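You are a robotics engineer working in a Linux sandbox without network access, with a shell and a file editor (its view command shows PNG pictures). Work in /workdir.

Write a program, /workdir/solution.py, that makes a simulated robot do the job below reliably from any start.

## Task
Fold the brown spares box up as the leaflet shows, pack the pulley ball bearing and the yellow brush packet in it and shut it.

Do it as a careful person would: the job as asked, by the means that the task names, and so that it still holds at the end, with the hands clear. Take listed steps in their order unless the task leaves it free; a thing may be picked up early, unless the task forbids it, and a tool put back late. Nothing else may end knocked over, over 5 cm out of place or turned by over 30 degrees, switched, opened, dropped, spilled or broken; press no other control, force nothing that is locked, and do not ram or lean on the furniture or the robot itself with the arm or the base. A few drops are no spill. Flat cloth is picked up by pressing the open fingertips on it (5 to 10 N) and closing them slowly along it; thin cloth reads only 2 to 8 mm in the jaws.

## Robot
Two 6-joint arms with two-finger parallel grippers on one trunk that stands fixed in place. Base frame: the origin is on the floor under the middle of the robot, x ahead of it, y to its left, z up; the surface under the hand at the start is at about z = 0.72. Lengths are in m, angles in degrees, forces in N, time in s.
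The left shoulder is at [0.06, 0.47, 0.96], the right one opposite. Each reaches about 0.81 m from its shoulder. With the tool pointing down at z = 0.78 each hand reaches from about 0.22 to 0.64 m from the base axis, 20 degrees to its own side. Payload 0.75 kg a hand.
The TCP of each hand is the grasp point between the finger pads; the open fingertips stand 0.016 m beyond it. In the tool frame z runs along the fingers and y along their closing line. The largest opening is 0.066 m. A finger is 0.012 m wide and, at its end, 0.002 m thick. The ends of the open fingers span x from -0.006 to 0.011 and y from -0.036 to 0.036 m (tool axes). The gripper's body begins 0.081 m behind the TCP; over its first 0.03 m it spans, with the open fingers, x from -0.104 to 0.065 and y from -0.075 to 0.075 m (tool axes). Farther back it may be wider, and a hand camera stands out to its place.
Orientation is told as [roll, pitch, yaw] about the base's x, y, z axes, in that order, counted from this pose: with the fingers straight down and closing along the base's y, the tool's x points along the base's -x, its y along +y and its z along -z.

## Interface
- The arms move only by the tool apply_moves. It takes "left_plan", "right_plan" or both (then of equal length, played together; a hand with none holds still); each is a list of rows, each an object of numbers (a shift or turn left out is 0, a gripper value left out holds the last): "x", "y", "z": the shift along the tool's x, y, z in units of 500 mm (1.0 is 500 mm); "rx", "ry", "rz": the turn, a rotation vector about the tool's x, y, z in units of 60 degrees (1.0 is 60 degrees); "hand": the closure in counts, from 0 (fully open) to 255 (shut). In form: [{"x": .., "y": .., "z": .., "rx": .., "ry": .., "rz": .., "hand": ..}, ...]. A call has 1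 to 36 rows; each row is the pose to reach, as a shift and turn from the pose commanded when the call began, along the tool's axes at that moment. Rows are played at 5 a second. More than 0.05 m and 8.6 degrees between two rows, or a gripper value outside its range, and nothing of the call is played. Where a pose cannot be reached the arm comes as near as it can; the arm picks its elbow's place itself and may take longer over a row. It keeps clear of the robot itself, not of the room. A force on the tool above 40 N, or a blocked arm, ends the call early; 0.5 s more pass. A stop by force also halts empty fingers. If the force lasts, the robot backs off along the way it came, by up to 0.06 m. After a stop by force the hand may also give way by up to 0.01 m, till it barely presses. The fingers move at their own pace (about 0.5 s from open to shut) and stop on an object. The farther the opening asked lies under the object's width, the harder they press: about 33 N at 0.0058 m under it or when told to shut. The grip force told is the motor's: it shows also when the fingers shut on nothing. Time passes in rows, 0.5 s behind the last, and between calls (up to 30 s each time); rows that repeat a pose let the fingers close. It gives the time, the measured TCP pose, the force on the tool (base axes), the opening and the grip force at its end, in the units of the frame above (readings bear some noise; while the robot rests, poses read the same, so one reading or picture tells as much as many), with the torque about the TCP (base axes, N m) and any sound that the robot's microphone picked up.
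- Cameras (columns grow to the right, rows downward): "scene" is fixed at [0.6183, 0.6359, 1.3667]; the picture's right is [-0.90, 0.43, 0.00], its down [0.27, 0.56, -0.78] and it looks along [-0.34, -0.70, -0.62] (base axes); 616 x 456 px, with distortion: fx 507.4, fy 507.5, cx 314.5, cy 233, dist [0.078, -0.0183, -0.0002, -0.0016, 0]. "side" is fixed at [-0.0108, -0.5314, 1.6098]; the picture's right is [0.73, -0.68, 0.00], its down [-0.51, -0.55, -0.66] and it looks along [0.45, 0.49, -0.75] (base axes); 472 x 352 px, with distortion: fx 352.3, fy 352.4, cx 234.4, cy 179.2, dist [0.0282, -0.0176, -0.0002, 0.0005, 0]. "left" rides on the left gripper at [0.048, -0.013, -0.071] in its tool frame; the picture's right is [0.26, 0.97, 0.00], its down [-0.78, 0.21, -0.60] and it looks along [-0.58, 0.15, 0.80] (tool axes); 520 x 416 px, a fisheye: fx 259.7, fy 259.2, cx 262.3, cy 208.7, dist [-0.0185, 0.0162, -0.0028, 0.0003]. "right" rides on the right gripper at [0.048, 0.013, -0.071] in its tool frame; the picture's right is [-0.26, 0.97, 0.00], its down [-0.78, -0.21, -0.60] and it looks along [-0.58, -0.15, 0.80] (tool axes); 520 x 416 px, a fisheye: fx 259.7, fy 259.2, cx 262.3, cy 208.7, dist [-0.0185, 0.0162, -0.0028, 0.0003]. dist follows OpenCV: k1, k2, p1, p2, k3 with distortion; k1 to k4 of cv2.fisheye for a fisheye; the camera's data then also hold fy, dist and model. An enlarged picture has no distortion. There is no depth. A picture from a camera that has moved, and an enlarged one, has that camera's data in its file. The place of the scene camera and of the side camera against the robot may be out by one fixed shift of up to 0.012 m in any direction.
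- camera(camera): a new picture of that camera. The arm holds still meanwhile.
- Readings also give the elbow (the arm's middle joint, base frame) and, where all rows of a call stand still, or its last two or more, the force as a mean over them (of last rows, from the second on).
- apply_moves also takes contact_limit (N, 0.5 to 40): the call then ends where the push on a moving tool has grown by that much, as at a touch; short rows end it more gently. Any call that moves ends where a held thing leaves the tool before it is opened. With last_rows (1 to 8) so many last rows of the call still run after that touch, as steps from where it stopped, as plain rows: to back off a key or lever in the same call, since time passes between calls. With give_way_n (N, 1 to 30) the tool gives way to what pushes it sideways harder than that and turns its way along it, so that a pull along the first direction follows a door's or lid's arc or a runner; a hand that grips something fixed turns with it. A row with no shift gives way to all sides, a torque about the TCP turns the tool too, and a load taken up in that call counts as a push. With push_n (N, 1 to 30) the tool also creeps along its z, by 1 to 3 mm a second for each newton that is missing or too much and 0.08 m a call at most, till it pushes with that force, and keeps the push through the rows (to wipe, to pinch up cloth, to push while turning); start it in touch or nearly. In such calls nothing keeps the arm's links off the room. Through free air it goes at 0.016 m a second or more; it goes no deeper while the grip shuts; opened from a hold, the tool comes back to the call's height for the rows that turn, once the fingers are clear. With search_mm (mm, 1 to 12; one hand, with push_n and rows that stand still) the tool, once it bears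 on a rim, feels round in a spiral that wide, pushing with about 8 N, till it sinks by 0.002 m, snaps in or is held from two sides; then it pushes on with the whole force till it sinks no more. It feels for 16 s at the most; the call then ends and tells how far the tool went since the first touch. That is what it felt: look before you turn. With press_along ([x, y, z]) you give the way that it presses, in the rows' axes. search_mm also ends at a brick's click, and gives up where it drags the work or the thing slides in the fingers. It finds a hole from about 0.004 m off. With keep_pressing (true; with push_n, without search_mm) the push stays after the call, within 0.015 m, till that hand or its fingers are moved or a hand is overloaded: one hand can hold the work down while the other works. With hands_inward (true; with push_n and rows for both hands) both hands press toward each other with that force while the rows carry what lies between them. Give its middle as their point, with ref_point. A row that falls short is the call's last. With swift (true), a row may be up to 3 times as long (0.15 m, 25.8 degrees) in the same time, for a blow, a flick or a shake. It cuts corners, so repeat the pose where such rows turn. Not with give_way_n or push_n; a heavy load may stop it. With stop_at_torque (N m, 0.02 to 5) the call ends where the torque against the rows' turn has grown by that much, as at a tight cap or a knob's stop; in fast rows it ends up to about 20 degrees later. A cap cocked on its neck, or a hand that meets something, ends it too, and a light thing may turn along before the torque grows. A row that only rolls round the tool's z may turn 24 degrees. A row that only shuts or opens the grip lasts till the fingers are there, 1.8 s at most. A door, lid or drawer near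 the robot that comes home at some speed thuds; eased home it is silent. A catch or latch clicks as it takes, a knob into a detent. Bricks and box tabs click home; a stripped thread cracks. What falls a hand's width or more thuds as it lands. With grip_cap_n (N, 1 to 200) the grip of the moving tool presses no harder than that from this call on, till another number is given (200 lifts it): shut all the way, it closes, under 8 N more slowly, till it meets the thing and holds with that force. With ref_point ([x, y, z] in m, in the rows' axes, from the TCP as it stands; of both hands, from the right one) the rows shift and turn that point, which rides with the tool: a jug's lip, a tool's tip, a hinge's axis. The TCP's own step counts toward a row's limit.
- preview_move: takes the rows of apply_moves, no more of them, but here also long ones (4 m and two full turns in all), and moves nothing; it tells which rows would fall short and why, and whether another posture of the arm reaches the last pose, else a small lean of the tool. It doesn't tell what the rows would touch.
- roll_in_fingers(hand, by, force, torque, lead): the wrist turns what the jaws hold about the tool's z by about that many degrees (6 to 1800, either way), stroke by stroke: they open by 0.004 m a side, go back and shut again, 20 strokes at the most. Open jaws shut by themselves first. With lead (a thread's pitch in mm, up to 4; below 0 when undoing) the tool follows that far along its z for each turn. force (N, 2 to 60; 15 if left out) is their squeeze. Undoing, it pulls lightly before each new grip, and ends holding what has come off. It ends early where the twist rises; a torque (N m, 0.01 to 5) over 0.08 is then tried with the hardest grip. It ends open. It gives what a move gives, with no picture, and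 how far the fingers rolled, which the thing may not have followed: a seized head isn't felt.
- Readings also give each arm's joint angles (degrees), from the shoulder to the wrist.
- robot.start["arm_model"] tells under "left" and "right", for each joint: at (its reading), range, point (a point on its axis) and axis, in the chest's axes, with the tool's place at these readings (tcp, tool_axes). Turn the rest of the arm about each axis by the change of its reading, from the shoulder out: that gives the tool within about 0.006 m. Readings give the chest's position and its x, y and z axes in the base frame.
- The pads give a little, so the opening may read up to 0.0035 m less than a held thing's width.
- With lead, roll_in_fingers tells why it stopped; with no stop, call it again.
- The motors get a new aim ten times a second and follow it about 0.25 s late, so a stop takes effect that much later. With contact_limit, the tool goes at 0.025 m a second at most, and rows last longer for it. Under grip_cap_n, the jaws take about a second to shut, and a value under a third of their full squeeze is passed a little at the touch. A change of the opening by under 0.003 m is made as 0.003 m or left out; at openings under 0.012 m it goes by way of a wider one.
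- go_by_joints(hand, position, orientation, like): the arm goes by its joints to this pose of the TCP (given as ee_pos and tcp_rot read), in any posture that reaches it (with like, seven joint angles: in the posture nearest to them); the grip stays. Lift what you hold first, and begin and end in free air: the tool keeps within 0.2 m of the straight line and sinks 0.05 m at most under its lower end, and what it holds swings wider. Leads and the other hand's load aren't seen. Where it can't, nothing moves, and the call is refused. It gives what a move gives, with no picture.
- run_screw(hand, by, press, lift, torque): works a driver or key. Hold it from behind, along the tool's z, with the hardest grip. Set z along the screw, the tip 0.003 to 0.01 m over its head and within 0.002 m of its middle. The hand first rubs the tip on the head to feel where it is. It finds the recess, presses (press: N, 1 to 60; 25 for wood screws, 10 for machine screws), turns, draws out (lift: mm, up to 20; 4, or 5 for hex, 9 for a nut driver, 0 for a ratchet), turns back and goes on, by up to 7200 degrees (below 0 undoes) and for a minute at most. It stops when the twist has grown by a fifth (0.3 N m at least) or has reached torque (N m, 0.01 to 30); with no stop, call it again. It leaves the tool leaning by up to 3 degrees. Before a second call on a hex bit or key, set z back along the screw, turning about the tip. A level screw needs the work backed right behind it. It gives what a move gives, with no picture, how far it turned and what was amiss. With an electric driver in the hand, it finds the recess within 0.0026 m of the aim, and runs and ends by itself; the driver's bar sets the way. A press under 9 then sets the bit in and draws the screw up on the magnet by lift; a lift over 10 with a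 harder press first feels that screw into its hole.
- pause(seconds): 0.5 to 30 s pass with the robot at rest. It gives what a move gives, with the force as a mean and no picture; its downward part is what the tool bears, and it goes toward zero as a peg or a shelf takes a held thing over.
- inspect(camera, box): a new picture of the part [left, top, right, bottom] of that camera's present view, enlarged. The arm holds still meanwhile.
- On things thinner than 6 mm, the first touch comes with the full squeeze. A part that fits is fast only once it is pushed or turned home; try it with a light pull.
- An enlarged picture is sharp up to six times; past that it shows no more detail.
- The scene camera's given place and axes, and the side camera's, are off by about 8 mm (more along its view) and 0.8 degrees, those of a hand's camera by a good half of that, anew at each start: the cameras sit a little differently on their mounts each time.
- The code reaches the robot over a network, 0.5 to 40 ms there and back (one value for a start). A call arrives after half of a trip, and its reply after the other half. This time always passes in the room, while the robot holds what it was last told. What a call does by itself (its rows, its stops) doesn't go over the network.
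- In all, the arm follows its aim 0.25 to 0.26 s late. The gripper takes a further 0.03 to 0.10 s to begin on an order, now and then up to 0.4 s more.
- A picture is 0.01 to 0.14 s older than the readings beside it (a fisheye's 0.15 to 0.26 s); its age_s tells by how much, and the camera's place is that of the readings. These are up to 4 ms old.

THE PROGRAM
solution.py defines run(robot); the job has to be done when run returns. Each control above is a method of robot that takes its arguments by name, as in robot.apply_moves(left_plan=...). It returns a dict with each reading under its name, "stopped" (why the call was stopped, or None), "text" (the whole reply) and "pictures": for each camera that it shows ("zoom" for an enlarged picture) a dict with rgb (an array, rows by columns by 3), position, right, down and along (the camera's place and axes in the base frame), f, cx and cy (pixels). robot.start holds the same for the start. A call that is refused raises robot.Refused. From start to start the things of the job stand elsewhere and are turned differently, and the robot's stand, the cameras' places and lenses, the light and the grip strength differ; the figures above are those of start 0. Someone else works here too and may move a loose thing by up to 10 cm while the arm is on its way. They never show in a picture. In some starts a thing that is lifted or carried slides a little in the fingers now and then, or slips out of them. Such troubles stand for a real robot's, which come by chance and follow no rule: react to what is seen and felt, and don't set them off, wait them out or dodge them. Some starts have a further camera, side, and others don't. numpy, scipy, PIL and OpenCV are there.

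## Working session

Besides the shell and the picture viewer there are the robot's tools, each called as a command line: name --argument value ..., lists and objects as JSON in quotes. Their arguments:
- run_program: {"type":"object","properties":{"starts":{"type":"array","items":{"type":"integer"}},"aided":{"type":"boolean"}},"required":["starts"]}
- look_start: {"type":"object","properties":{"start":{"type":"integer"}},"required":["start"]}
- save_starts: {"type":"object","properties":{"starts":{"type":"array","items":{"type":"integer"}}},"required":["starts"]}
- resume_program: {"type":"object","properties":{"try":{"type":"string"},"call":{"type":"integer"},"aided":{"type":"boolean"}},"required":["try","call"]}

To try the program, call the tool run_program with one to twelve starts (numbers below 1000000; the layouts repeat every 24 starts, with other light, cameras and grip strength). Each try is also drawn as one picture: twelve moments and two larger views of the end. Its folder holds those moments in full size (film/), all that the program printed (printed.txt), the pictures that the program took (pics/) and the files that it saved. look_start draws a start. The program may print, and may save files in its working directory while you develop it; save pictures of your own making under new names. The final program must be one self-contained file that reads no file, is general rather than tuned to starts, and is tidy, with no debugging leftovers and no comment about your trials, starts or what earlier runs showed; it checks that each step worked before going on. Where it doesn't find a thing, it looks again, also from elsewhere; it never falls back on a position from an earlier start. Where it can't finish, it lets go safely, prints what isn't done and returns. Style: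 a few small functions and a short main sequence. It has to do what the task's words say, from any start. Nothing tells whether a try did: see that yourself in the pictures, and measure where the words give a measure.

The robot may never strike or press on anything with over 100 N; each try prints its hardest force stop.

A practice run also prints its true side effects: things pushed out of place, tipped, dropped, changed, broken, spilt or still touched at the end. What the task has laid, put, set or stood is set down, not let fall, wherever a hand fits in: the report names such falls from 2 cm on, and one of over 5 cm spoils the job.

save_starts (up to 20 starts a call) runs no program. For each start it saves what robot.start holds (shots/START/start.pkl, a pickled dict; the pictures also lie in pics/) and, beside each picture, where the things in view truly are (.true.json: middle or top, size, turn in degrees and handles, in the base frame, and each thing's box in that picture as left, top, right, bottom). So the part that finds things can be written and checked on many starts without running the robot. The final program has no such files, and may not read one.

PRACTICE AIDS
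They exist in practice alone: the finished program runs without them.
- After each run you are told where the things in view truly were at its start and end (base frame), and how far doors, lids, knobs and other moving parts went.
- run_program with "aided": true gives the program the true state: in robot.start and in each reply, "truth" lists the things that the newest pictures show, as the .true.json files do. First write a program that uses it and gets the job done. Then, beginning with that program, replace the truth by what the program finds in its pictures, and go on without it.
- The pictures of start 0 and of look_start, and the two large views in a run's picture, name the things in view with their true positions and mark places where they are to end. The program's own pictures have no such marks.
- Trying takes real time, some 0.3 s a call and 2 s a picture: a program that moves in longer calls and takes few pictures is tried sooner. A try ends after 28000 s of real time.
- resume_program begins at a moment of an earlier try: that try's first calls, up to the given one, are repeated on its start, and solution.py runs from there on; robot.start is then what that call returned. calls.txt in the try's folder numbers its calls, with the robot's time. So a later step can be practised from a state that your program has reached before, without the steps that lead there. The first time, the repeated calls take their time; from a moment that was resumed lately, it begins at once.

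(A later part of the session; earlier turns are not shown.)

run_program --starts '[42,44,46,47,48,49,51,52,54,57,65,69]' --aided true

```text
start 42: the program ran to its end; ended at 288 s after 167 calls; force stops 0; side effects: none; picture: runs/070_start42/film.png
truly, at the start (base frame, m): brown spares box middle [0.429, 0.135, 0.721], turned -61.0 degrees; pulley ball bearing middle [0.359, 0.318, 0.731], turned -130.0 degrees; brown spares box inside top [0.43, 0.136, 0.723], turned -61.0 degrees; yellow brush packet middle [0.489, -0.146, 0.731], turned -177.0 degrees; brown spares box right front ear middle [0.406, 0.007, 0.721], turned to -0.0 degrees (shut 90.0, open 0.0); brown spares box left back ear middle [0.451, 0.262, 0.721], turned to 0.0 degrees (shut 90.0, open 0.0); brown spares box inner wall middle [0.318, 0.074, 0.721], turned to 0.0 degrees (shut 90.0, open 0.0); brown spares box wall top middle [0.338, 0.085, 0.721], turned to -0.0 degrees (shut 90.0, open 0.0); brown spares box left side middle [0.38, 0.224, 0.721], turned to 0.0 degrees (shut 90.0, open 0.0); brown spares box left lid wing middle [0.524, 0.292, 0.721], turned to 0.0 degrees (shut 90.0, open 0.0); brown spares box front wall middle [0.358, 0.096, 0.721], turned to -0.0 degrees (shut 90.0, open 0.0); brown spares box right side middle [0.478, 0.047, 0.721], turned to 0.0 degrees (shut 90.0, open 0.0); brown spares box back wall middle [0.5, 0.174, 0.721], turned to -0.0 degrees (shut 90.0, open 0.0); brown spares box left front ear middle [0.308, 0.183, 0.721], turned to -0.0 degrees (shut 90.0, open 0.0); brown spares box lid middle [0.567, 0.211, 0.721], turned to -0.0 degrees (shut 90.0, open 0.0); brown spares box lid flap middle [0.629, 0.246, 0.721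], turned to 0.0 degrees (shut 90.0, open 0.0)
truly, at the end (base frame, m): brown spares box middle [0.429, 0.135, 0.721], turned -61.0 degrees; pulley ball bearing middle [0.355, 0.373, 0.731], turned -130.0 degrees; brown spares box inside top [0.43, 0.136, 0.723], turned -61.0 degrees; yellow brush packet middle [0.519, -0.23, 0.731], turned 135.0 degrees; brown spares box left side middle [0.38, 0.224, 0.721], turned to 0.0 degrees (shut 90.0, open 0.0); brown spares box left back ear middle [0.451, 0.262, 0.721], turned to 0.0 degrees (shut 90.0, open 0.0); brown spares box left front ear middle [0.308, 0.183, 0.721], turned to -0.0 degrees (shut 90.0, open 0.0); brown spares box left lid wing middle [0.524, 0.292, 0.721], turned to 0.0 degrees (shut 90.0, open 0.0); brown spares box back wall middle [0.5, 0.174, 0.721], turned to -0.0 degrees (shut 90.0, open 0.0); brown spares box front wall middle [0.358, 0.096, 0.721], turned to -0.0 degrees (shut 90.0, open 0.0); brown spares box wall top middle [0.338, 0.085, 0.721], turned to -0.0 degrees (shut 90.0, open 0.0); brown spares box lid middle [0.567, 0.211, 0.721], turned to -0.0 degrees (shut 90.0, open 0.0); brown spares box inner wall middle [0.318, 0.074, 0.721], turned to 0.0 degrees (shut 90.0, open 0.0); brown spares box lid flap middle [0.629, 0.246, 0.721], turned to 0.0 degrees (shut 90.0, open 0.0); brown spares box right side middle [0.478, 0.047, 0.721], turned to 0.0 degrees (shut 90.0, open 0.0); leaflet middle [0.715, -0.228, 0.853], turned -107.0 degrees
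truly, parts that move: brown spares box right front ear turns from 90 (shut) to 0 (open) degrees: -0 at the start, -0 to -0 on the way, -0 at the end; brown spares box left back ear turns from 90 (shut) to 0 (open) degrees: 0 at the start, 0 to 0 on the way, 0 at the end; brown spares box inner wall turns from 90 (shut) to 0 (open) degrees: 0 at the start, 0 to 0 on the way, 0 at the end; brown spares box wall top turns from 90 (shut) to 0 (open) degrees: -0 at the start, -0 to -0 on the way, -0 at the end; brown spares box left side turns from 90 (shut) to 0 (open) degrees: 0 at the start, 0 to 0 on the way, 0 at the end; brown spares box left lid wing turns from 90 (shut) to 0 (open) degrees: 0 at the start, 0 to 0 on the way, 0 at the end; brown spares box front wall turns from 90 (shut) to 0 (open) degrees: -0 at the start, -0 to -0 on the way, -0 at the end; brown spares box right side turns from 90 (shut) to 0 (open) degrees: 0 at the start, 0 to 0 on the way, 0 at the end

start 44: the program ran to its end; ended at 1162 s after 576 calls; force stops 0; side effects: none; picture: runs/070_start44/film.png
truly, at the start (base frame, m): brown spares box middle [0.377, -0.039, 0.721], turned -81.0 degrees; pulley ball bearing middle [0.497, 0.169, 0.731], turned 68.0 degrees; brown spares box inside top [0.379, -0.039, 0.723], turned -81.0 degrees; yellow brush packet middle [0.464, -0.188, 0.731], turned -21.0 degrees; brown spares box right front ear middle [0.311, -0.151, 0.721], turned to -0.0 degrees (shut 90.0, open 0.0); brown spares box right side middle [0.393, -0.139, 0.721], turned to 0.0 degrees (shut 90.0, open 0.0); brown spares box front wall middle [0.297, -0.052, 0.721], turned to -0.0 degrees (shut 90.0, open 0.0); brown spares box wall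 top middle [0.274, -0.055, 0.721], turned to -0.0 degrees (shut 90.0, open 0.0); brown spares box inner wall middle [0.252, -0.059, 0.721], turned to 0.0 degrees (shut 90.0, open 0.0); brown spares box right back ear middle [0.472, -0.126, 0.721], turned to 0.0 degrees (shut 90.0, open 0.0); brown spares box back wall middle [0.457, -0.027, 0.721], turned to -0.0 degrees (shut 90.0, open 0.0); brown spares box left front ear middle [0.28, 0.048, 0.721], turned to -0.0 degrees (shut 90.0, open 0.0); brown spares box left side middle [0.361, 0.061, 0.721], turned to 0.0 degrees (shut 90.0, open 0.0); brown spares box left back ear middle [0.441, 0.073, 0.721], turned to 0.0 degrees (shut 90.0, open 0.0); brown spares box right lid wing middle [0.549, -0.105, 0.721], turned to 0.0 degrees (shut 90.0, open 0.0); brown spares box lid middle [0.532, -0.015, 0.721], turned to -0.0 degrees (shut 90.0, open 0.0)
truly, at the end (base frame, m): brown spares box middle [0.311, -0.011, 0.721], turned -15.0 degrees; pulley ball bearing middle [0.282, 0.004, 0.734], turned 155.0 degrees; brown spares box inside top [0.312, -0.009, 0.723], turned -15.0 degrees; yellow brush packet middle [0.346, -0.01, 0.734], turned 13.0 degrees; brown spares box right front ear middle [0.352, -0.082, 0.741], turned to 89.5 degrees (shut 90.0, open 0.0); brown spares box wall top middle [0.296, -0.067, 0.761], turned to 82.3 degrees (shut 90.0, open 0.0); leaflet middle [0.658, -0.425, 0.853], turned -90.0 degrees; brown spares box front wall middle [0.295, -0.07, 0.741], turned to 89.3 degrees (shut 90.0, open 0.0); brown spares box inner wall middle [0.297, -0.063, 0.742], turned to 96.6 degrees (shut 90.0, open 0.0); brown spares box lid flap middle [0.298, -0.059, 0.745], turned to 85.7 degrees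 (shut 90.0, open 0.0); brown spares box left back ear middle [0.269, 0.061, 0.741], turned to 89.4 degrees (shut 90.0, open 0.0); brown spares box back wall middle [0.328, 0.05, 0.741], turned to 86.8 degrees (shut 90.0, open 0.0); brown spares box left front ear middle [0.241, -0.052, 0.741], turned to 89.5 degrees (shut 90.0, open 0.0); brown spares box right side middle [0.39, -0.032, 0.741], turned to 89.4 degrees (shut 90.0, open 0.0); brown spares box right lid wing middle [0.386, -0.026, 0.746], turned to 92.8 degrees (shut 90.0, open 0.0); brown spares box lid middle [0.313, -0.004, 0.76], turned to 93.5 degrees (shut 90.0, open 0.0)
truly, parts that move: brown spares box right front ear turns from 90 (shut) to 0 (open) degrees: -0 at the start, -29 to 150.2 on the way, 89.5 at the end; brown spares box right side turns from 90 (shut) to 0 (open) degrees: 0 at the start, -0.1 to 146.7 on the way, 89.4 at the end; brown spares box front wall turns from 90 (shut) to 0 (open) degrees: -0 at the start, -0.4 to 90.8 on the way, 89.3 at the end; brown spares box wall top turns from 90 (shut) to 0 (open) degrees: -0 at the start, -0 to 98 on the way, 82.3 at the end; brown spares box inner wall turns from 90 (shut) to 0 (open) degrees: 0 at the start, 0 to 104.9 on the way, 96.6 at the end; brown spares box right back ear turns from 90 (shut) to 0 (open) degrees: 0 at the start, -28.9 to 150.1 on the way, 89.2 at the end; brown spares box back wall turns from 90 (shut) to 0 (open) degrees: -0 at the start, -0.2 to 90.8 on the way, 86.8 at the end; brown spares box left front ear turns from 90 (shut) to 0 (open) degrees: -0 at the start, -23.8 to 149.6 on the way, 89.5 at the end

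start 46: the program ran to its end; ended at 1852 s after 1009 calls; force stops 4, the hardest at 40 N; side effects: none; picture: runs/070_start46/film.png
truly, at the start (base frame, m): brown spares box middle [0.3, 0.051, 0.721], turned -61.0 degrees; pulley ball bearing middle [0.291, 0.235, 0.731], turned 17.0 degrees; brown spares box inside top [0.301, 0.052, 0.723], turned -61.0 degrees; yellow brush packet middle [0.45, -0.141, 0.731], turned -178.0 degrees; brown spares box left lid wing middle [0.396, 0.208, 0.721], turned to 0.0 degrees (shut 90.0, open 0.0); brown spares box left back ear middle [0.322, 0.178, 0.721], turned to 0.0 degrees (shut 90.0, open 0.0); brown spares box lid flap middle [0.501, 0.161, 0.721], turned to 0.0 degrees (shut 90.0, open 0.0); brown spares box right front ear middle [0.276, -0.077, 0.721], turned to -0.0 degrees (shut 90.0, open 0.0); brown spares box right side middle [0.348, -0.038, 0.721], turned to 0.0 degrees (shut 90.0, open 0.0); brown spares box lid middle [0.438, 0.126, 0.721], turned to -0.0 degrees (shut 90.0, open 0.0); brown spares box right back ear middle [0.419, 0.001, 0.721], turned to 0.0 degrees (shut 90.0, open 0.0); brown spares box back wall middle [0.371, 0.09, 0.721], turned to -0.0 degrees (shut 90.0, open 0.0); brown spares box front wall middle [0.228, 0.012, 0.721], turned to -0.0 degrees (shut 90.0, open 0.0); brown spares box wall top middle [0.208, 0.001, 0.721], turned to -0.0 degrees (shut 90.0, open 0.0); brown spares box inner wall middle [0.188, -0.009, 0.721], turned to 0.0 degrees (shut 90.0, open 0.0); brown spares box left side middle [0.251, 0.14, 0.721], turned to 0.0 degrees (shut 90.0, open 0.0)
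truly, at the end (base frame, m): brown spares box middle [0.312, -0.016, 0.721], turned -11.0 degrees; pulley ball bearing middle [0.291, 0.013, 0.734], turned 108.0 degrees; brown spares box inside top [0.312, -0.015, 0.723], turned -11.0 degrees; yellow brush packet middle [0.343, -0.001, 0.734], turned -137.0 degrees; brown spares box lid flap middle [0.302, -0.064, 0.775], turned to 86.2 degrees (shut 90.0, open 0.0); brown spares box wall top middle [0.3, -0.074, 0.76], turned to 91.1 degrees (shut 90.0, open 0.0); brown spares box right front ear middle [0.357, -0.085, 0.741], turned to 89.5 degrees (shut 90.0, open 0.0); brown spares box front wall middle [0.3, -0.077, 0.741], turned to 89.2 degrees (shut 90.0, open 0.0); brown spares box inner wall middle [0.301, -0.07, 0.741], turned to 87.8 degrees (shut 90.0, open 0.0); leaflet middle [0.678, -0.318, 0.853], turned -94.0 degrees; brown spares box back wall middle [0.324, 0.046, 0.741], turned to 85.0 degrees (shut 90.0, open 0.0); brown spares box left front ear middle [0.244, -0.062, 0.741], turned to 89.5 degrees (shut 90.0, open 0.0); brown spares box right lid wing middle [0.388, -0.027, 0.762], turned to 91.4 degrees (shut 90.0, open 0.0); brown spares box left back ear middle [0.265, 0.053, 0.741], turned to 89.0 degrees (shut 90.0, open 0.0); brown spares box lid middle [0.314, -0.006, 0.775], turned to 80.2 degrees (shut 90.0, open 0.0); brown spares box right side middle [0.392, -0.032, 0.741], turned to 90.4 degrees (shut 90.0, open 0.0)
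truly, parts that move: brown spares box left lid wing turns from 90 (shut) to 0 (open) degrees: 0 at the start, 0 to 159.9 on the way, 92.8 at the end; brown spares box left back ear turns from 90 (shut) to 0 (open) degrees: 0 at the start, -10.2 to 150.2 on the way, 89 at the end; brown spares box lid flap turns from 90 (shut) to 0 (open) degrees: 0 at the start, -0.1 to 99.4 on the way, 86.2 at the end; brown spares box right front ear turns from 90 (shut) to 0 (open) degrees: -0 at the start, -25.9 to 149.6 on the way, 89.5 at the end; brown spares box right side turns from 90 (shut) to 0 (open) degrees: 0 at the start, 0 to 145.2 on the way, 90.4 at the end; brown spares box lid turns from 90 (shut) to 0 (open) degrees: -0 at the start, -0.3 to 80.2 on the way, 80.2 at the end; brown spares box right back ear turns from 90 (shut) to 0 (open) degrees: 0 at the start, -25.9 to 149.5 on the way, 89.2 at the end; brown spares box back wall turns from 90 (shut) to 0 (open) degrees: -0 at the start, -0.7 to 90.7 on the way, 85 at the end

start 47: the program ran to its end; ended at 1231 s after 617 calls; force stops 0; side effects: none; picture: runs/070_start47/film.png
truly, at the start (base frame, m): brown spares box middle [0.326, -0.035, 0.721], turned -117.0 degrees; pulley ball bearing middle [0.35, 0.219, 0.731], turned 92.0 degrees; brown spares box inside top [0.328, -0.036, 0.723], turned -117.0 degrees; yellow brush packet middle [0.39, -0.26, 0.731], turned 111.0 degrees; brown spares box right lid wing middle [0.428, -0.189, 0.721], turned to 0.0 degrees (shut 90.0, open 0.0); brown spares box left side middle [0.372, 0.055, 0.721], turned to 0.0 degrees (shut 90.0, open 0.0); brown spares box left front ear middle [0.298, 0.092, 0.721], turned to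 -0.0 degrees (shut 90.0, open 0.0); brown spares box right back ear middle [0.353, -0.161, 0.721], turned to 0.0 degrees (shut 90.0, open 0.0); brown spares box left back ear middle [0.444, 0.018, 0.721], turned to 0.0 degrees (shut 90.0, open 0.0); brown spares box lid middle [0.467, -0.106, 0.721], turned to -0.0 degrees (shut 90.0, open 0.0); brown spares box lid flap middle [0.531, -0.138, 0.721], turned to 0.0 degrees (shut 90.0, open 0.0); brown spares box back wall middle [0.399, -0.072, 0.721], turned to -0.0 degrees (shut 90.0, open 0.0); brown spares box right side middle [0.281, -0.125, 0.721], turned to 0.0 degrees (shut 90.0, open 0.0); brown spares box front wall middle [0.254, 0.002, 0.721], turned to -0.0 degrees (shut 90.0, open 0.0); brown spares box wall top middle [0.233, 0.012, 0.721], turned to -0.0 degrees (shut 90.0, open 0.0); brown spares box left lid wing middle [0.51, -0.026, 0.721], turned to 0.0 degrees (shut 90.0, open 0.0)
truly, at the end (base frame, m): brown spares box middle [0.32, -0.008, 0.721], turned -13.0 degrees; pulley ball bearing middle [0.294, 0.01, 0.734], turned -179.0 degrees; brown spares box inside top [0.32, -0.006, 0.723], turned -13.0 degrees; yellow brush packet middle [0.353, -0.009, 0.734], turned -165.0 degrees; brown spares box wall top middle [0.307, -0.065, 0.761], turned to 83.2 degrees (shut 90.0, open 0.0); brown spares box right front ear middle [0.363, -0.078, 0.741], turned to 89.5 degrees (shut 90.0, open 0.0); brown spares box front wall middle [0.306, -0.068, 0.741], turned to 89.3 degrees (shut 90.0, open 0.0); brown spares box inner wall middle [0.308, -0.062, 0.742], turned to 96.6 degrees (shut 90.0, open 0.0); brown spares box lid flap middle [0.309, -0.058, 0.739], turned to 85.5 degrees (shut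 90.0, open 0.0); brown spares box back wall middle [0.333, 0.052, 0.741], turned to 89.8 degrees (shut 90.0, open 0.0); brown spares box left back ear middle [0.275, 0.062, 0.741], turned to 89.5 degrees (shut 90.0, open 0.0); brown spares box left front ear middle [0.251, -0.053, 0.741], turned to 89.5 degrees (shut 90.0, open 0.0); brown spares box right back ear middle [0.391, 0.036, 0.741], turned to 89.5 degrees (shut 90.0, open 0.0); leaflet middle [0.694, -0.425, 0.853], turned -70.0 degrees; brown spares box right side middle [0.4, -0.026, 0.741], turned to 89.4 degrees (shut 90.0, open 0.0); brown spares box right lid wing middle [0.395, -0.021, 0.743], turned to 91.6 degrees (shut 90.0, open 0.0)
truly, parts that move: brown spares box right lid wing turns from 90 (shut) to 0 (open) degrees: 0 at the start, 0 to 155.2 on the way, 91.6 at the end; brown spares box left side turns from 90 (shut) to 0 (open) degrees: 0 at the start, 0 to 145.2 on the way, 89.4 at the end; brown spares box left front ear turns from 90 (shut) to 0 (open) degrees: -0 at the start, -25.9 to 149.6 on the way, 89.5 at the end; brown spares box right back ear turns from 90 (shut) to 0 (open) degrees: 0 at the start, -23.9 to 149.1 on the way, 89.5 at the end; brown spares box left back ear turns from 90 (shut) to 0 (open) degrees: 0 at the start, -25.8 to 150.7 on the way, 89.5 at the end; brown spares box lid turns from 90 (shut) to 0 (open) degrees: -0 at the start, -0.2 to 93.5 on the way, 93.5 at the end; brown spares box lid flap turns from 90 (shut) to 0 (open) degrees: 0 at the start, -0.1 to 98.9 on the way, 85.5 at the end; brown spares box back wall turns from 90 (shut) to 0 (open) degrees: -0 at the start, -0.2 to 90.7 on the way, 89.8 at the end

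start 48: the program ran to its end; ended at 1173 s after 581 calls; force stops 0; side effects: none; picture: runs/070_start48/film.png
truly, at the start (base frame, m): brown spares box middle [0.343, 0.021, 0.721], turned -81.0 degrees; pulley ball bearing middle [0.32, 0.235, 0.731], turned -49.0 degrees; brown spares box inside top [0.344, 0.021, 0.723], turned -81.0 degrees; yellow brush packet middle [0.394, -0.184, 0.731], turned -34.0 degrees; brown spares box left back ear middle [0.406, 0.133, 0.721], turned to 0.0 degrees (shut 90.0, open 0.0); brown spares box left side middle [0.326, 0.12, 0.721], turned to 0.0 degrees (shut 90.0, open 0.0); brown spares box right side middle [0.359, -0.079, 0.721], turned to 0.0 degrees (shut 90.0, open 0.0); brown spares box right front ear middle [0.278, -0.092, 0.721], turned to -0.0 degrees (shut 90.0, open 0.0); brown spares box left lid wing middle [0.485, 0.137, 0.721], turned to 0.0 degrees (shut 90.0, open 0.0); brown spares box right back ear middle [0.439, -0.066, 0.721], turned to 0.0 degrees (shut 90.0, open 0.0); brown spares box left front ear middle [0.245, 0.107, 0.721], turned to -0.0 degrees (shut 90.0, open 0.0); brown spares box back wall middle [0.423, 0.034, 0.721], turned to -0.0 degrees (shut 90.0, open 0.0); brown spares box front wall middle [0.262, 0.007, 0.721], turned to -0.0 degrees (shut 90.0, open 0.0); brown spares box wall top middle [0.24, 0.003, 0.721], turned to -0.0 degrees (shut 90.0, open 0.0); brown spares box lid middle [0.498, 0.046, 0.721], turned to -0.0 degrees (shut 90.0, open 0.0); brown spares box inner wall middle [0.218, 0.0, 0.721], turned to 0.0 degrees (shut 90.0, open 0.0)
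truly, at the end (base frame, m): brown spares box middle [0.32, -0.004, 0.721], turned -12.0 degrees; pulley ball bearing middle [0.29, 0.015, 0.734], turned 39.0 degrees; brown spares box inside top [0.32, -0.002, 0.723], turned -12.0 degrees; brown spares box wall top middle [0.307, -0.061, 0.761], turned to 83.4 degrees (shut 90.0, open 0.0); brown spares box front wall middle [0.307, -0.064, 0.741], turned to 89.2 degrees (shut 90.0, open 0.0); brown spares box inner wall middle [0.308, -0.057, 0.742], turned to 95.5 degrees (shut 90.0, open 0.0); brown spares box lid flap middle [0.309, -0.053, 0.745], turned to 86.0 degrees (shut 90.0, open 0.0); brown spares box back wall middle [0.333, 0.058, 0.741], turned to 86.8 degrees (shut 90.0, open 0.0); brown spares box left back ear middle [0.274, 0.066, 0.741], turned to 89.4 degrees (shut 90.0, open 0.0); brown spares box left front ear middle [0.251, -0.048, 0.741], turned to 89.5 degrees (shut 90.0, open 0.0); brown spares box right side middle [0.4, -0.021, 0.741], turned to 89.5 degrees (shut 90.0, open 0.0); brown spares box lid middle [0.321, 0.003, 0.76], turned to 93.2 degrees (shut 90.0, open 0.0); brown spares box left lid wing middle [0.246, 0.017, 0.746], turned to 93.9 degrees (shut 90.0, open 0.0); brown spares box left side middle [0.24, 0.014, 0.741], turned to 88.9 degrees (shut 90.0, open 0.0); leaflet middle [0.75, -0.343, 0.853], turned -94.0 degrees
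truly, parts that move: brown spares box left back ear turns from 90 (shut) to 0 (open) degrees: 0 at the start, -27.8 to 150.3 on the way, 89.4 at the end; brown spares box left side turns from 90 (shut) to 0 (open) degrees: 0 at the start, 0 to 145.9 on the way, 88.9 at the end; brown spares box right side turns from 90 (shut) to 0 (open) degrees: 0 at the start, -0.1 to 149.1 on the way, 89.5 at the end; brown spares box right front ear turns from 90 (shut) to 0 (open) degrees: -0 at the start, -39.7 to 149.6 on the way, 89.5 at the end; brown spares box left lid wing turns from 90 (shut) to 0 (open) degrees: 0 at the start, 0 to 159.6 on the way, 93.9 at the end; brown spares box right back ear turns from 90 (shut) to 0 (open) degrees: 0 at the start, -39.7 to 151.4 on the way, 89.2 at the end; brown spares box left front ear turns from 90 (shut) to 0 (open) degrees: -0 at the start, -27.9 to 150 on the way, 89.5 at the end; brown spares box back wall turns from 90 (shut) to 0 (open) degrees: -0 at the start, -0.2 to 90.8 on the way, 86.8 at the end

start 49: the program ran to its end; ended at 1219 s after 614 calls; force stops 0; side effects: none; picture: runs/070_start49/film.png
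truly, at the start (base frame, m): brown spares box middle [0.364, -0.024, 0.721], turned -83.0 degrees; pulley ball bearing middle [0.324, 0.164, 0.731], turned -160.0 degrees; brown spares box inside top [0.365, -0.024, 0.723], turned -83.0 degrees; yellow brush packet middle [0.423, -0.178, 0.731], turned 115.0 degrees; brown spares box left back ear middle [0.431, 0.086, 0.721], turned to 0.0 degrees (shut 90.0, open 0.0); brown spares box left side middle [0.351, 0.076, 0.721], turned to 0.0 degrees (shut 90.0, open 0.0); brown spares box left lid wing middle [0.51, 0.087, 0.721], turned to 0.0 degrees (shut 90.0, open 0.0); brown spares box left front ear middle [0.269, 0.066, 0.721], turned to -0.0 degrees (shut 90.0, open 0.0); brown spares box back wall middle [0.444, -0.014, 0.721], turned to -0.0 degrees (shut 90.0, open 0.0); brown spares box right front ear middle [0.295, -0.134, 0.721], turned to -0.0 degrees (shut 90.0, open 0.0); brown spares box lid middle [0.52, -0.004, 0.721], turned to -0.0 degrees (shut 90.0, open 0.0); brown spares box right side middle [0.376, -0.124, 0.721], turned to 0.0 degrees (shut 90.0, open 0.0); brown spares box front wall middle [0.283, -0.034, 0.721], turned to -0.0 degrees (shut 90.0, open 0.0); brown spares box wall top middle [0.26, -0.037, 0.721], turned to -0.0 degrees (shut 90.0, open 0.0); brown spares box inner wall middle [0.238, -0.04, 0.721], turned to 0.0 degrees (shut 90.0, open 0.0); brown spares box right back ear middle [0.456, -0.114, 0.721], turned to 0.0 degrees (shut 90.0, open 0.0)
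truly, at the end (base frame, m): brown spares box middle [0.311, -0.012, 0.721], turned -15.0 degrees; pulley ball bearing middle [0.289, 0.004, 0.734], turned -73.0 degrees; brown spares box inside top [0.312, -0.011, 0.723], turned -15.0 degrees; yellow brush packet middle [0.342, -0.023, 0.734], turned -162.0 degrees; brown spares box right front ear middle [0.352, -0.083, 0.741], turned to 89.5 degrees (shut 90.0, open 0.0); brown spares box wall top middle [0.296, -0.069, 0.761], turned to 86.6 degrees (shut 90.0, open 0.0); brown spares box front wall middle [0.295, -0.072, 0.741], turned to 89.2 degrees (shut 90.0, open 0.0); brown spares box inner wall middle [0.297, -0.065, 0.742], turned to 92.3 degrees (shut 90.0, open 0.0); brown spares box lid flap middle [0.298, -0.061, 0.74], turned to 83.5 degrees (shut 90.0, open 0.0); brown spares box back wall middle [0.327, 0.048, 0.741], turned to 87.0 degrees (shut 90.0, open 0.0); brown spares box left back ear middle [0.269, 0.059, 0.741], turned to 89.6 degrees (shut 90.0, open 0.0); brown spares box left front ear middle [0.241, -0.054, 0.741], turned to 89.5 degrees (shut 90.0, open 0.0); leaflet middle [0.699, -0.273, 0.853], turned -94.0 degrees; brown spares box right side middle [0.39, -0.033, 0.741], turned to 89.6 degrees (shut 90.0, open 0.0); brown spares box right back ear middle [0.383, 0.029, 0.741], turned to 89.5 degrees (shut 90.0, open 0.0); brown spares box right lid wing middle [0.386, -0.027, 0.743], turned to 93.2 degrees (shut 90.0, open 0.0)
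truly, parts that move: brown spares box left back ear turns from 90 (shut) to 0 (open) degrees: 0 at the start, -31.3 to 150.1 on the way, 89.6 at the end; brown spares box left side turns from 90 (shut) to 0 (open) degrees: 0 at the start, -0.1 to 147.2 on the way, 89.6 at the end; brown spares box left lid wing turns from 90 (shut) to 0 (open) degrees: 0 at the start, 0 to 163.8 on the way, 96.4 at the end; brown spares box left front ear turns from 90 (shut) to 0 (open) degrees: -0 at the start, -31.4 to 149.7 on the way, 89.5 at the end; brown spares box back wall turns from 90 (shut) to 0 (open) degrees: -0 at the start, -0.2 to 90.8 on the way, 87 at the end; brown spares box right front ear turns from 90 (shut) to 0 (open) degrees: -0 at the start, -27.9 to 150.6 on the way, 89.5 at the end; brown spares box lid turns from 90 (shut) to 0 (open) degrees: -0 at the start, -0.2 to 95.8 on the way, 95.8 at the end; brown spares box right side turns from 90 (shut) to 0 (open) degrees: 0 at the start, -0.1 to 146.2 on the way, 89.6 at the end

start 51: the program ran to its end; ended at 1130 s after 546 calls; force stops 0; side effects: none; picture: runs/070_start51/film.png
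truly, at the start (base frame, m): brown spares box middle [0.324, -0.033, 0.721], turned -92.0 degrees; pulley ball bearing middle [0.393, 0.183, 0.731], turned 169.0 degrees; brown spares box inside top [0.325, -0.033, 0.723], turned -92.0 degrees; yellow brush packet middle [0.416, -0.233, 0.731], turned -55.0 degrees; brown spares box left side middle [0.327, 0.068, 0.721], turned to 0.0 degrees (shut 90.0, open 0.0); brown spares box left back ear middle [0.407, 0.065, 0.721], turned to 0.0 degrees (shut 90.0, open 0.0); brown spares box left front ear middle [0.244, 0.071, 0.721], turned to -0.0 degrees (shut 90.0, open 0.0); brown spares box right side middle [0.32, -0.134, 0.721], turned to 0.0 degrees (shut 90.0, open 0.0); brown spares box right back ear middle [0.401, -0.136, 0.721], turned to 0.0 degrees (shut 90.0, open 0.0); brown spares box right front ear middle [0.238, -0.131, 0.721], turned to -0.0 degrees (shut 90.0, open 0.0); brown spares box left lid wing middle [0.486, 0.053, 0.721], turned to 0.0 degrees (shut 90.0, open 0.0); brown spares box back wall middle [0.405, -0.035, 0.721], turned to -0.0 degrees (shut 90.0, open 0.0); brown spares box front wall middle [0.242, -0.03, 0.721], turned to -0.0 degrees (shut 90.0, open 0.0); brown spares box wall top middle [0.219, -0.03, 0.721], turned to -0.0 degrees (shut 90.0, open 0.0); brown spares box right lid wing middle [0.48, -0.129, 0.721], turned to 0.0 degrees (shut 90.0, open 0.0); brown spares box inner wall middle [0.197, -0.029, 0.721], turned to -0.0 degrees (shut 90.0, open 0.0)
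truly, at the end (base frame, m): brown spares box middle [0.318, -0.007, 0.721], turned -16.0 degrees; pulley ball bearing middle [0.29, 0.011, 0.734], turned -107.0 degrees; brown spares box inside top [0.319, -0.005, 0.723], turned -16.0 degrees; leaflet middle [0.635, -0.406, 0.853], turned -93.0 degrees; brown spares box right front ear middle [0.357, -0.079, 0.741], turned to 89.5 degrees (shut 90.0, open 0.0); brown spares box wall top middle [0.302, -0.063, 0.761], turned to 84.9 degrees (shut 90.0, open 0.0); brown spares box front wall middle [0.301, -0.066, 0.741], turned to 89.2 degrees (shut 90.0, open 0.0); brown spares box inner wall middle [0.303, -0.059, 0.742], turned to 94.0 degrees (shut 90.0, open 0.0); brown spares box lid flap middle [0.304, -0.055, 0.746], turned to 86.4 degrees (shut 90.0, open 0.0); brown spares box left back ear middle [0.277, 0.066, 0.741], turned to 89.3 degrees (shut 90.0, open 0.0); brown spares box back wall middle [0.336, 0.053, 0.741], turned to 86.7 degrees (shut 90.0, open 0.0); brown spares box left front ear middle [0.246, -0.047, 0.741], turned to 89.5 degrees (shut 90.0, open 0.0); brown spares box right side middle [0.396, -0.03, 0.741], turned to 90.2 degrees (shut 90.0, open 0.0); brown spares box lid middle [0.32, 0.0, 0.761], turned to 92.7 degrees (shut 90.0, open 0.0); brown spares box left lid wing middle [0.247, 0.019, 0.747], turned to 96.9 degrees (shut 90.0, open 0.0); brown spares box left side middle [0.24, 0.016, 0.741], turned to 88.8 degrees (shut 90.0, open 0.0)
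truly, parts that move: brown spares box left side turns from 90 (shut) to 0 (open) degrees: 0 at the start, -0.1 to 147.4 on the way, 88.8 at the end; brown spares box left back ear turns from 90 (shut) to 0 (open) degrees: 0 at the start, -32.4 to 149.9 on the way, 89.3 at the end; brown spares box left front ear turns from 90 (shut) to 0 (open) degrees: -0 at the start, -32.4 to 150.3 on the way, 89.5 at the end; brown spares box right side turns from 90 (shut) to 0 (open) degrees: 0 at the start, -0.1 to 149.3 on the way, 90.2 at the end; brown spares box right back ear turns from 90 (shut) to 0 (open) degrees: 0 at the start, -40.2 to 151.5 on the way, 89.3 at the end; brown spares box right front ear turns from 90 (shut) to 0 (open) degrees: -0 at the start, -40.3 to 150.3 on the way, 89.5 at the end; brown spares box left lid wing turns from 90 (shut) to 0 (open) degrees: 0 at the start, 0 to 163.9 on the way, 96.9 at the end; brown spares box back wall turns from 90 (shut) to 0 (open) degrees: -0 at the start, -0.3 to 91.1 on the way, 86.7 at the end

start 52: the program ran to its end; ended at 1296 s after 661 calls; force stops 0; side effects: none; picture: runs/070_start52/film.png
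truly, at the start (base frame, m): brown spares box middle [0.358, 0.15, 0.721], turned -62.0 degrees; pulley ball bearing middle [0.574, 0.334, 0.731], turned 160.0 degrees; brown spares box inside top [0.36, 0.15, 0.723], turned -62.0 degrees; yellow brush packet middle [0.333, -0.031, 0.731], turned 5.0 degrees; brown spares box right front ear middle [0.332, 0.022, 0.721], turned to -0.0 degrees (shut 90.0, open 0.0); brown spares box right side middle [0.405, 0.06, 0.721], turned to 0.0 degrees (shut 90.0, open 0.0); brown spares box left lid wing middle [0.457, 0.305, 0.721], turned to 0.0 degrees (shut 90.0, open 0.0); brown spares box wall top middle [0.266, 0.101, 0.721], turned to -0.0 degrees (shut 90.0, open 0.0); brown spares box front wall middle [0.286, 0.112, 0.721], turned to -0.0 degrees (shut 90.0, open 0.0); brown spares box inner wall middle [0.246, 0.091, 0.721], turned to -0.0 degrees (shut 90.0, open 0.0); brown spares box left back ear middle [0.383, 0.276, 0.721], turned to 0.0 degrees (shut 90.0, open 0.0); brown spares box right back ear middle [0.476, 0.098, 0.721], turned to 0.0 degrees (shut 90.0, open 0.0); brown spares box left side middle [0.311, 0.239, 0.721], turned to 0.0 degrees (shut 90.0, open 0.0); brown spares box lid middle [0.497, 0.223, 0.721], turned to -0.0 degrees (shut 90.0, open 0.0); brown spares box back wall middle [0.43, 0.187, 0.721], turned to -0.0 degrees (shut 90.0, open 0.0); brown spares box lid flap middle [0.561, 0.256, 0.721], turned to 0.0 degrees (shut 90.0, open 0.0)
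truly, at the end (base frame, m): brown spares box middle [0.321, -0.024, 0.721], turned -16.0 degrees; pulley ball bearing middle [0.289, -0.007, 0.734], turned -114.0 degrees; brown spares box inside top [0.321, -0.022, 0.723], turned -16.0 degrees; yellow brush packet middle [0.349, -0.02, 0.734], turned 40.0 degrees; brown spares box right front ear middle [0.36, -0.095, 0.741], turned to 89.5 degrees (shut 90.0, open 0.0); brown spares box wall top middle [0.305, -0.08, 0.761], turned to 88.0 degrees (shut 90.0, open 0.0); brown spares box front wall middle [0.304, -0.083, 0.741], turned to 89.2 degrees (shut 90.0, open 0.0); brown spares box lid flap middle [0.307, -0.072, 0.751], turned to 87.7 degrees (shut 90.0, open 0.0); brown spares box inner wall middle [0.306, -0.077, 0.742], turned to 90.9 degrees (shut 90.0, open 0.0); brown spares box left front ear middle [0.249, -0.065, 0.741], turned to 89.5 degrees (shut 90.0, open 0.0); brown spares box right lid wing middle [0.396, -0.04, 0.749], turned to 91.9 degrees (shut 90.0, open 0.0); brown spares box right side middle [0.399, -0.046, 0.741], turned to 89.9 degrees (shut 90.0, open 0.0); brown spares box left back ear middle [0.279, 0.049, 0.741], turned to 89.2 degrees (shut 90.0, open 0.0); brown spares box back wall middle [0.338, 0.037, 0.741], turned to 86.5 degrees (shut 90.0, open 0.0); brown spares box lid middle [0.323, -0.017, 0.763], turned to 90.8 degrees (shut 90.0, open 0.0); brown spares box right back ear middle [0.393, 0.017, 0.741], turned to 89.2 degrees (shut 90.0, open 0.0)
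truly, parts that move: brown spares box right front ear turns from 90 (shut) to 0 (open) degrees: -0 at the start, -31 to 150.4 on the way, 89.5 at the end; brown spares box right side turns from 90 (shut) to 0 (open) degrees: 0 at the start, -0.1 to 147.1 on the way, 89.9 at the end; brown spares box left lid wing turns from 90 (shut) to 0 (open) degrees: 0 at the start, 0 to 162.3 on the way, 95.1 at the end; brown spares box wall top turns from 90 (shut) to 0 (open) degrees: -0 at the start, -0 to 100.2 on the way, 88 at the end; brown spares box front wall turns from 90 (shut) to 0 (open) degrees: -0 at the start, -0.2 to 90.8 on the way, 89.2 at the end; brown spares box inner wall turns from 90 (shut) to 0 (open) degrees: -0 at the start, -0 to 111.8 on the way, 90.9 at the end; brown spares box left back ear turns from 90 (shut) to 0 (open) degrees: 0 at the start, -26.8 to 150.4 on the way, 89.2 at the end; brown spares box right back ear turns from 90 (shut) to 0 (open) degrees: 0 at the start, -30.9 to 151 on the way, 89.2 at the end

start 54: the program ran to its end; ended at 1251 s after 621 calls; force stops 0; side effects: none; picture: runs/070_start54/film.png
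truly, at the start (base frame, m): brown spares box middle [0.332, -0.019, 0.721], turned -81.0 degrees; pulley ball bearing middle [0.489, 0.179, 0.731], turned 162.0 degrees; brown spares box inside top [0.334, -0.018, 0.723], turned -81.0 degrees; yellow brush packet middle [0.452, -0.191, 0.731], turned -163.0 degrees; brown spares box right side middle [0.348, -0.118, 0.721], turned to 0.0 degrees (shut 90.0, open 0.0); brown spares box right back ear middle [0.428, -0.105, 0.721], turned to 0.0 degrees (shut 90.0, open 0.0); brown spares box right front ear middle [0.267, -0.131, 0.721], turned to -0.0 degrees (shut 90.0, open 0.0); brown spares box right lid wing middle [0.505, -0.083, 0.721], turned to 0.0 degrees (shut 90.0, open 0.0); brown spares box back wall middle [0.412, -0.005, 0.721], turned to -0.0 degrees (shut 90.0, open 0.0); brown spares box left side middle [0.316, 0.081, 0.721], turned to 0.0 degrees (shut 90.0, open 0.0); brown spares box left back ear middle [0.395, 0.094, 0.721], turned to 0.0 degrees (shut 90.0, open 0.0); brown spares box front wall middle [0.252, -0.032, 0.721], turned to -0.0 degrees (shut 90.0, open 0.0); brown spares box left front ear middle [0.234, 0.068, 0.721], turned to -0.0 degrees (shut 90.0, open 0.0); brown spares box lid middle [0.487, 0.007, 0.721], turned to -0.0 degrees (shut 90.0, open 0.0); brown spares box wall top middle [0.229, -0.035, 0.721], turned to -0.0 degrees (shut 90.0, open 0.0); brown spares box left lid wing middle [0.475, 0.097, 0.721], turned to 0.0 degrees (shut 90.0, open 0.0)
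truly, at the end (base frame, m): brown spares box middle [0.315, -0.017, 0.721], turned -15.0 degrees; pulley ball bearing middle [0.285, -0.001, 0.734], turned -111.0 degrees; brown spares box inside top [0.315, -0.016, 0.723], turned -15.0 degrees; yellow brush packet middle [0.344, -0.018, 0.734], turned 24.0 degrees; brown spares box right front ear middle [0.355, -0.089, 0.741], turned to 89.5 degrees (shut 90.0, open 0.0); brown spares box wall top middle [0.299, -0.074, 0.761], turned to 85.0 degrees (shut 90.0, open 0.0); brown spares box front wall middle [0.299, -0.077, 0.741], turned to 89.2 degrees (shut 90.0, open 0.0); brown spares box inner wall middle [0.3, -0.07, 0.742], turned to 94.0 degrees (shut 90.0, open 0.0); brown spares box lid flap middle [0.302, -0.066, 0.745], turned to 85.8 degrees (shut 90.0, open 0.0); brown spares box left back ear middle [0.273, 0.055, 0.741], turned to 89.4 degrees (shut 90.0, open 0.0); brown spares box back wall middle [0.331, 0.043, 0.741], turned to 86.8 degrees (shut 90.0, open 0.0); brown spares box left front ear middle [0.244, -0.058, 0.741], turned to 89.5 degrees (shut 90.0, open 0.0); brown spares box right side middle [0.394, -0.039, 0.741], turned to 89.7 degrees (shut 90.0, open 0.0); brown spares box right lid wing middle [0.39, -0.033, 0.746], turned to 91.4 degrees (shut 90.0, open 0.0); brown spares box right back ear middle [0.387, 0.024, 0.741], turned to 89.2 degrees (shut 90.0, open 0.0); brown spares box lid middle [0.317, -0.01, 0.76], turned to 93.4 degrees (shut 90.0, open 0.0)
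truly, parts that move: brown spares box right side turns from 90 (shut) to 0 (open) degrees: 0 at the start, -0.1 to 148 on the way, 89.7 at the end; brown spares box right back ear turns from 90 (shut) to 0 (open) degrees: 0 at the start, -35 to 150.7 on the way, 89.2 at the end; brown spares box right front ear turns from 90 (shut) to 0 (open) degrees: -0 at the start, -35 to 150 on the way, 89.5 at the end; brown spares box right lid wing turns from 90 (shut) to 0 (open) degrees: 0 at the start, 0 to 155.1 on the way, 91.4 at the end; brown spares box back wall turns from 90 (shut) to 0 (open) degrees: -0 at the start, -0.3 to 90.7 on the way, 86.8 at the end; brown spares box left side turns from 90 (shut) to 0 (open) degrees: 0 at the start, 0 to 146 on the way, 89 at the end; brown spares box left back ear turns from 90 (shut) to 0 (open) degrees: 0 at the start, -27.9 to 149.8 on the way, 89.4 at the end; brown spares box front wall turns from 90 (shut) to 0 (open) degrees: -0 at the start, -0.2 to 92 on the way, 89.2 at the end

start 57: the program ran to its end; ended at 1152 s after 569 calls; force stops 0; side effects: none; picture: runs/070_start57/film.png
truly, at the start (base frame, m): brown spares box middle [0.33, 0.073, 0.721], turned -111.0 degrees; pulley ball bearing middle [0.401, 0.252, 0.731], turned -11.0 degrees; brown spares box inside top [0.332, 0.072, 0.723], turned -111.0 degrees; yellow brush packet middle [0.457, -0.264, 0.731], turned 28.0 degrees; brown spares box left side middle [0.366, 0.168, 0.721], turned to 0.0 degrees (shut 90.0, open 0.0); brown spares box left back ear middle [0.441, 0.139, 0.721], turned to 0.0 degrees (shut 90.0, open 0.0); brown spares box left front ear middle [0.289, 0.196, 0.721], turned to -0.0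 degrees (shut 90.0, open 0.0); brown spares box left lid wing middle [0.512, 0.102, 0.721], turned to 0.0 degrees (shut 90.0, open 0.0); brown spares box back wall middle [0.406, 0.044, 0.721], turned to -0.0 degrees (shut 90.0, open 0.0); brown spares box right back ear middle [0.37, -0.05, 0.721], turned to 0.0 degrees (shut 90.0, open 0.0); brown spares box right side middle [0.295, -0.022, 0.721], turned to 0.0 degrees (shut 90.0, open 0.0); brown spares box front wall middle [0.254, 0.102, 0.721], turned to -0.0 degrees (shut 90.0, open 0.0); brown spares box lid middle [0.478, 0.017, 0.721], turned to -0.0 degrees (shut 90.0, open 0.0); brown spares box right lid wing middle [0.448, -0.069, 0.721], turned to 0.0 degrees (shut 90.0, open 0.0); brown spares box wall top middle [0.233, 0.11, 0.721], turned to -0.0 degrees (shut 90.0, open 0.0); brown spares box inner wall middle [0.212, 0.118, 0.721], turned to 0.0 degrees (shut 90.0, open 0.0)
truly, at the end (base frame, m): brown spares box middle [0.309, -0.01, 0.721], turned -15.0 degrees; pulley ball bearing middle [0.286, 0.007, 0.734], turned 75.0 degrees; brown spares box inside top [0.309, -0.008, 0.723], turned -15.0 degrees; yellow brush packet middle [0.344, -0.011, 0.734], turned 64.0 degrees; brown spares box right front ear middle [0.349, -0.081, 0.741], turned to 89.5 degrees (shut 90.0, open 0.0); brown spares box wall top middle [0.293, -0.066, 0.761], turned to 87.2 degrees (shut 90.0, open 0.0); brown spares box front wall middle [0.293, -0.07, 0.741], turned to 89.2 degrees (shut 90.0, open 0.0); brown spares box lid flap middle [0.296, -0.058, 0.747], turned to 86.4 degrees (shut 90.0, open 0.0); brown spares box inner wall middle [0.294, -0.063, 0.742], turned to 91.7 degrees (shut 90.0, open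 0.0); brown spares box back wall middle [0.325, 0.051, 0.741], turned to 86.7 degrees (shut 90.0, open 0.0); brown spares box left back ear middle [0.266, 0.062, 0.741], turned to 89.2 degrees (shut 90.0, open 0.0); brown spares box right side middle [0.387, -0.031, 0.741], turned to 90.1 degrees (shut 90.0, open 0.0); leaflet middle [0.688, -0.219, 0.853], turned -91.0 degrees; brown spares box right lid wing middle [0.383, -0.025, 0.747], turned to 93.3 degrees (shut 90.0, open 0.0); brown spares box left front ear middle [0.238, -0.051, 0.741], turned to 89.5 degrees (shut 90.0, open 0.0); brown spares box right back ear middle [0.381, 0.031, 0.741], turned to 89.3 degrees (shut 90.0, open 0.0)
truly, parts that move: brown spares box left side turns from 90 (shut) to 0 (open) degrees: 0 at the start, -0.1 to 146.7 on the way, 88.8 at the end; brown spares box left back ear turns from 90 (shut) to 0 (open) degrees: 0 at the start, -28.9 to 150.9 on the way, 89.2 at the end; brown spares box left front ear turns from 90 (shut) to 0 (open) degrees: -0 at the start, -29 to 150.1 on the way, 89.5 at the end; brown spares box left lid wing turns from 90 (shut) to 0 (open) degrees: 0 at the start, 0 to 162.4 on the way, 95.5 at the end; brown spares box back wall turns from 90 (shut) to 0 (open) degrees: -0 at the start, -0.3 to 90.8 on the way, 86.7 at the end; brown spares box right back ear turns from 90 (shut) to 0 (open) degrees: 0 at the start, -28 to 150.8 on the way, 89.3 at the end; brown spares box right side turns from 90 (shut) to 0 (open) degrees: 0 at the start, 0 to 146 on the way, 90.1 at the end; brown spares box front wall turns from 90 (shut) to 0 (open) degrees: -0 at the start, -0.2 to 92.1 on the way, 89.2 at the end

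start 65: the program ran to its end; ended at 1210 s after 613 calls; force stops 0; side effects: none; picture: runs/070_start65/film.png
truly, at the start (base frame, m): brown spares box middle [0.329, -0.014, 0.721], turned -71.0 degrees; pulley ball bearing middle [0.457, 0.315, 0.731], turned 86.0 degrees; brown spares box inside top [0.33, -0.013, 0.723], turned -71.0 degrees; yellow brush packet middle [0.417, -0.285, 0.731], turned 137.0 degrees; brown spares box left back ear middle [0.373, 0.107, 0.721], turned to 0.0 degrees (shut 90.0, open 0.0); brown spares box left lid wing middle [0.451, 0.123, 0.721], turned to 0.0 degrees (shut 90.0, open 0.0); brown spares box left side middle [0.296, 0.082, 0.721], turned to 0.0 degrees (shut 90.0, open 0.0); brown spares box back wall middle [0.406, 0.012, 0.721], turned to -0.0 degrees (shut 90.0, open 0.0); brown spares box lid middle [0.478, 0.036, 0.721], turned to -0.0 degrees (shut 90.0, open 0.0); brown spares box lid flap middle [0.545, 0.059, 0.721], turned to 0.0 degrees (shut 90.0, open 0.0); brown spares box left front ear middle [0.218, 0.055, 0.721], turned to -0.0 degrees (shut 90.0, open 0.0); brown spares box right side middle [0.361, -0.11, 0.721], turned to 0.0 degrees (shut 90.0, open 0.0); brown spares box right front ear middle [0.283, -0.136, 0.721], turned to -0.0 degrees (shut 90.0, open 0.0); brown spares box right back ear middle [0.437, -0.084, 0.721], turned to 0.0 degrees (shut 90.0, open 0.0); brown spares box front wall middle [0.251, -0.04, 0.721], turned to -0.0 degrees (shut 90.0, open 0.0); brown spares box right lid wing middle [0.509, -0.049, 0.721], turned to 0.0 degrees (shut 90.0, open 0.0)
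truly, at the end (base frame, m): brown spares box middle [0.311, -0.005, 0.721], turned -12.0 degrees; pulley ball bearing middle [0.287, 0.013, 0.734], turned 177.0 degrees; brown spares box inside top [0.311, -0.003, 0.723], turned -12.0 degrees; yellow brush packet middle [0.341, -0.003, 0.734], turned -133.0 degrees; brown spares box wall top middle [0.299, -0.062, 0.761], turned to 84.8 degrees (shut 90.0, open 0.0); brown spares box right front ear middle [0.355, -0.073, 0.741], turned to 89.5 degrees (shut 90.0, open 0.0); brown spares box front wall middle [0.298, -0.065, 0.741], turned to 89.2 degrees (shut 90.0, open 0.0); brown spares box lid flap middle [0.301, -0.054, 0.748], turned to 87.0 degrees (shut 90.0, open 0.0); brown spares box inner wall middle [0.3, -0.058, 0.742], turned to 94.1 degrees (shut 90.0, open 0.0); brown spares box back wall middle [0.324, 0.057, 0.741], turned to 86.6 degrees (shut 90.0, open 0.0); brown spares box left back ear middle [0.265, 0.065, 0.741], turned to 89.2 degrees (shut 90.0, open 0.0); brown spares box right back ear middle [0.381, 0.041, 0.741], turned to 89.3 degrees (shut 90.0, open 0.0); brown spares box left front ear middle [0.243, -0.05, 0.741], turned to 89.5 degrees (shut 90.0, open 0.0); brown spares box right lid wing middle [0.386, -0.016, 0.748], turned to 95.6 degrees (shut 90.0, open 0.0); brown spares box right side middle [0.391, -0.021, 0.741], turned to 90.2 degrees (shut 90.0, open 0.0); brown spares box lid middle [0.313, 0.003, 0.762], turned to 92.0 degrees (shut 90.0, open 0.0)
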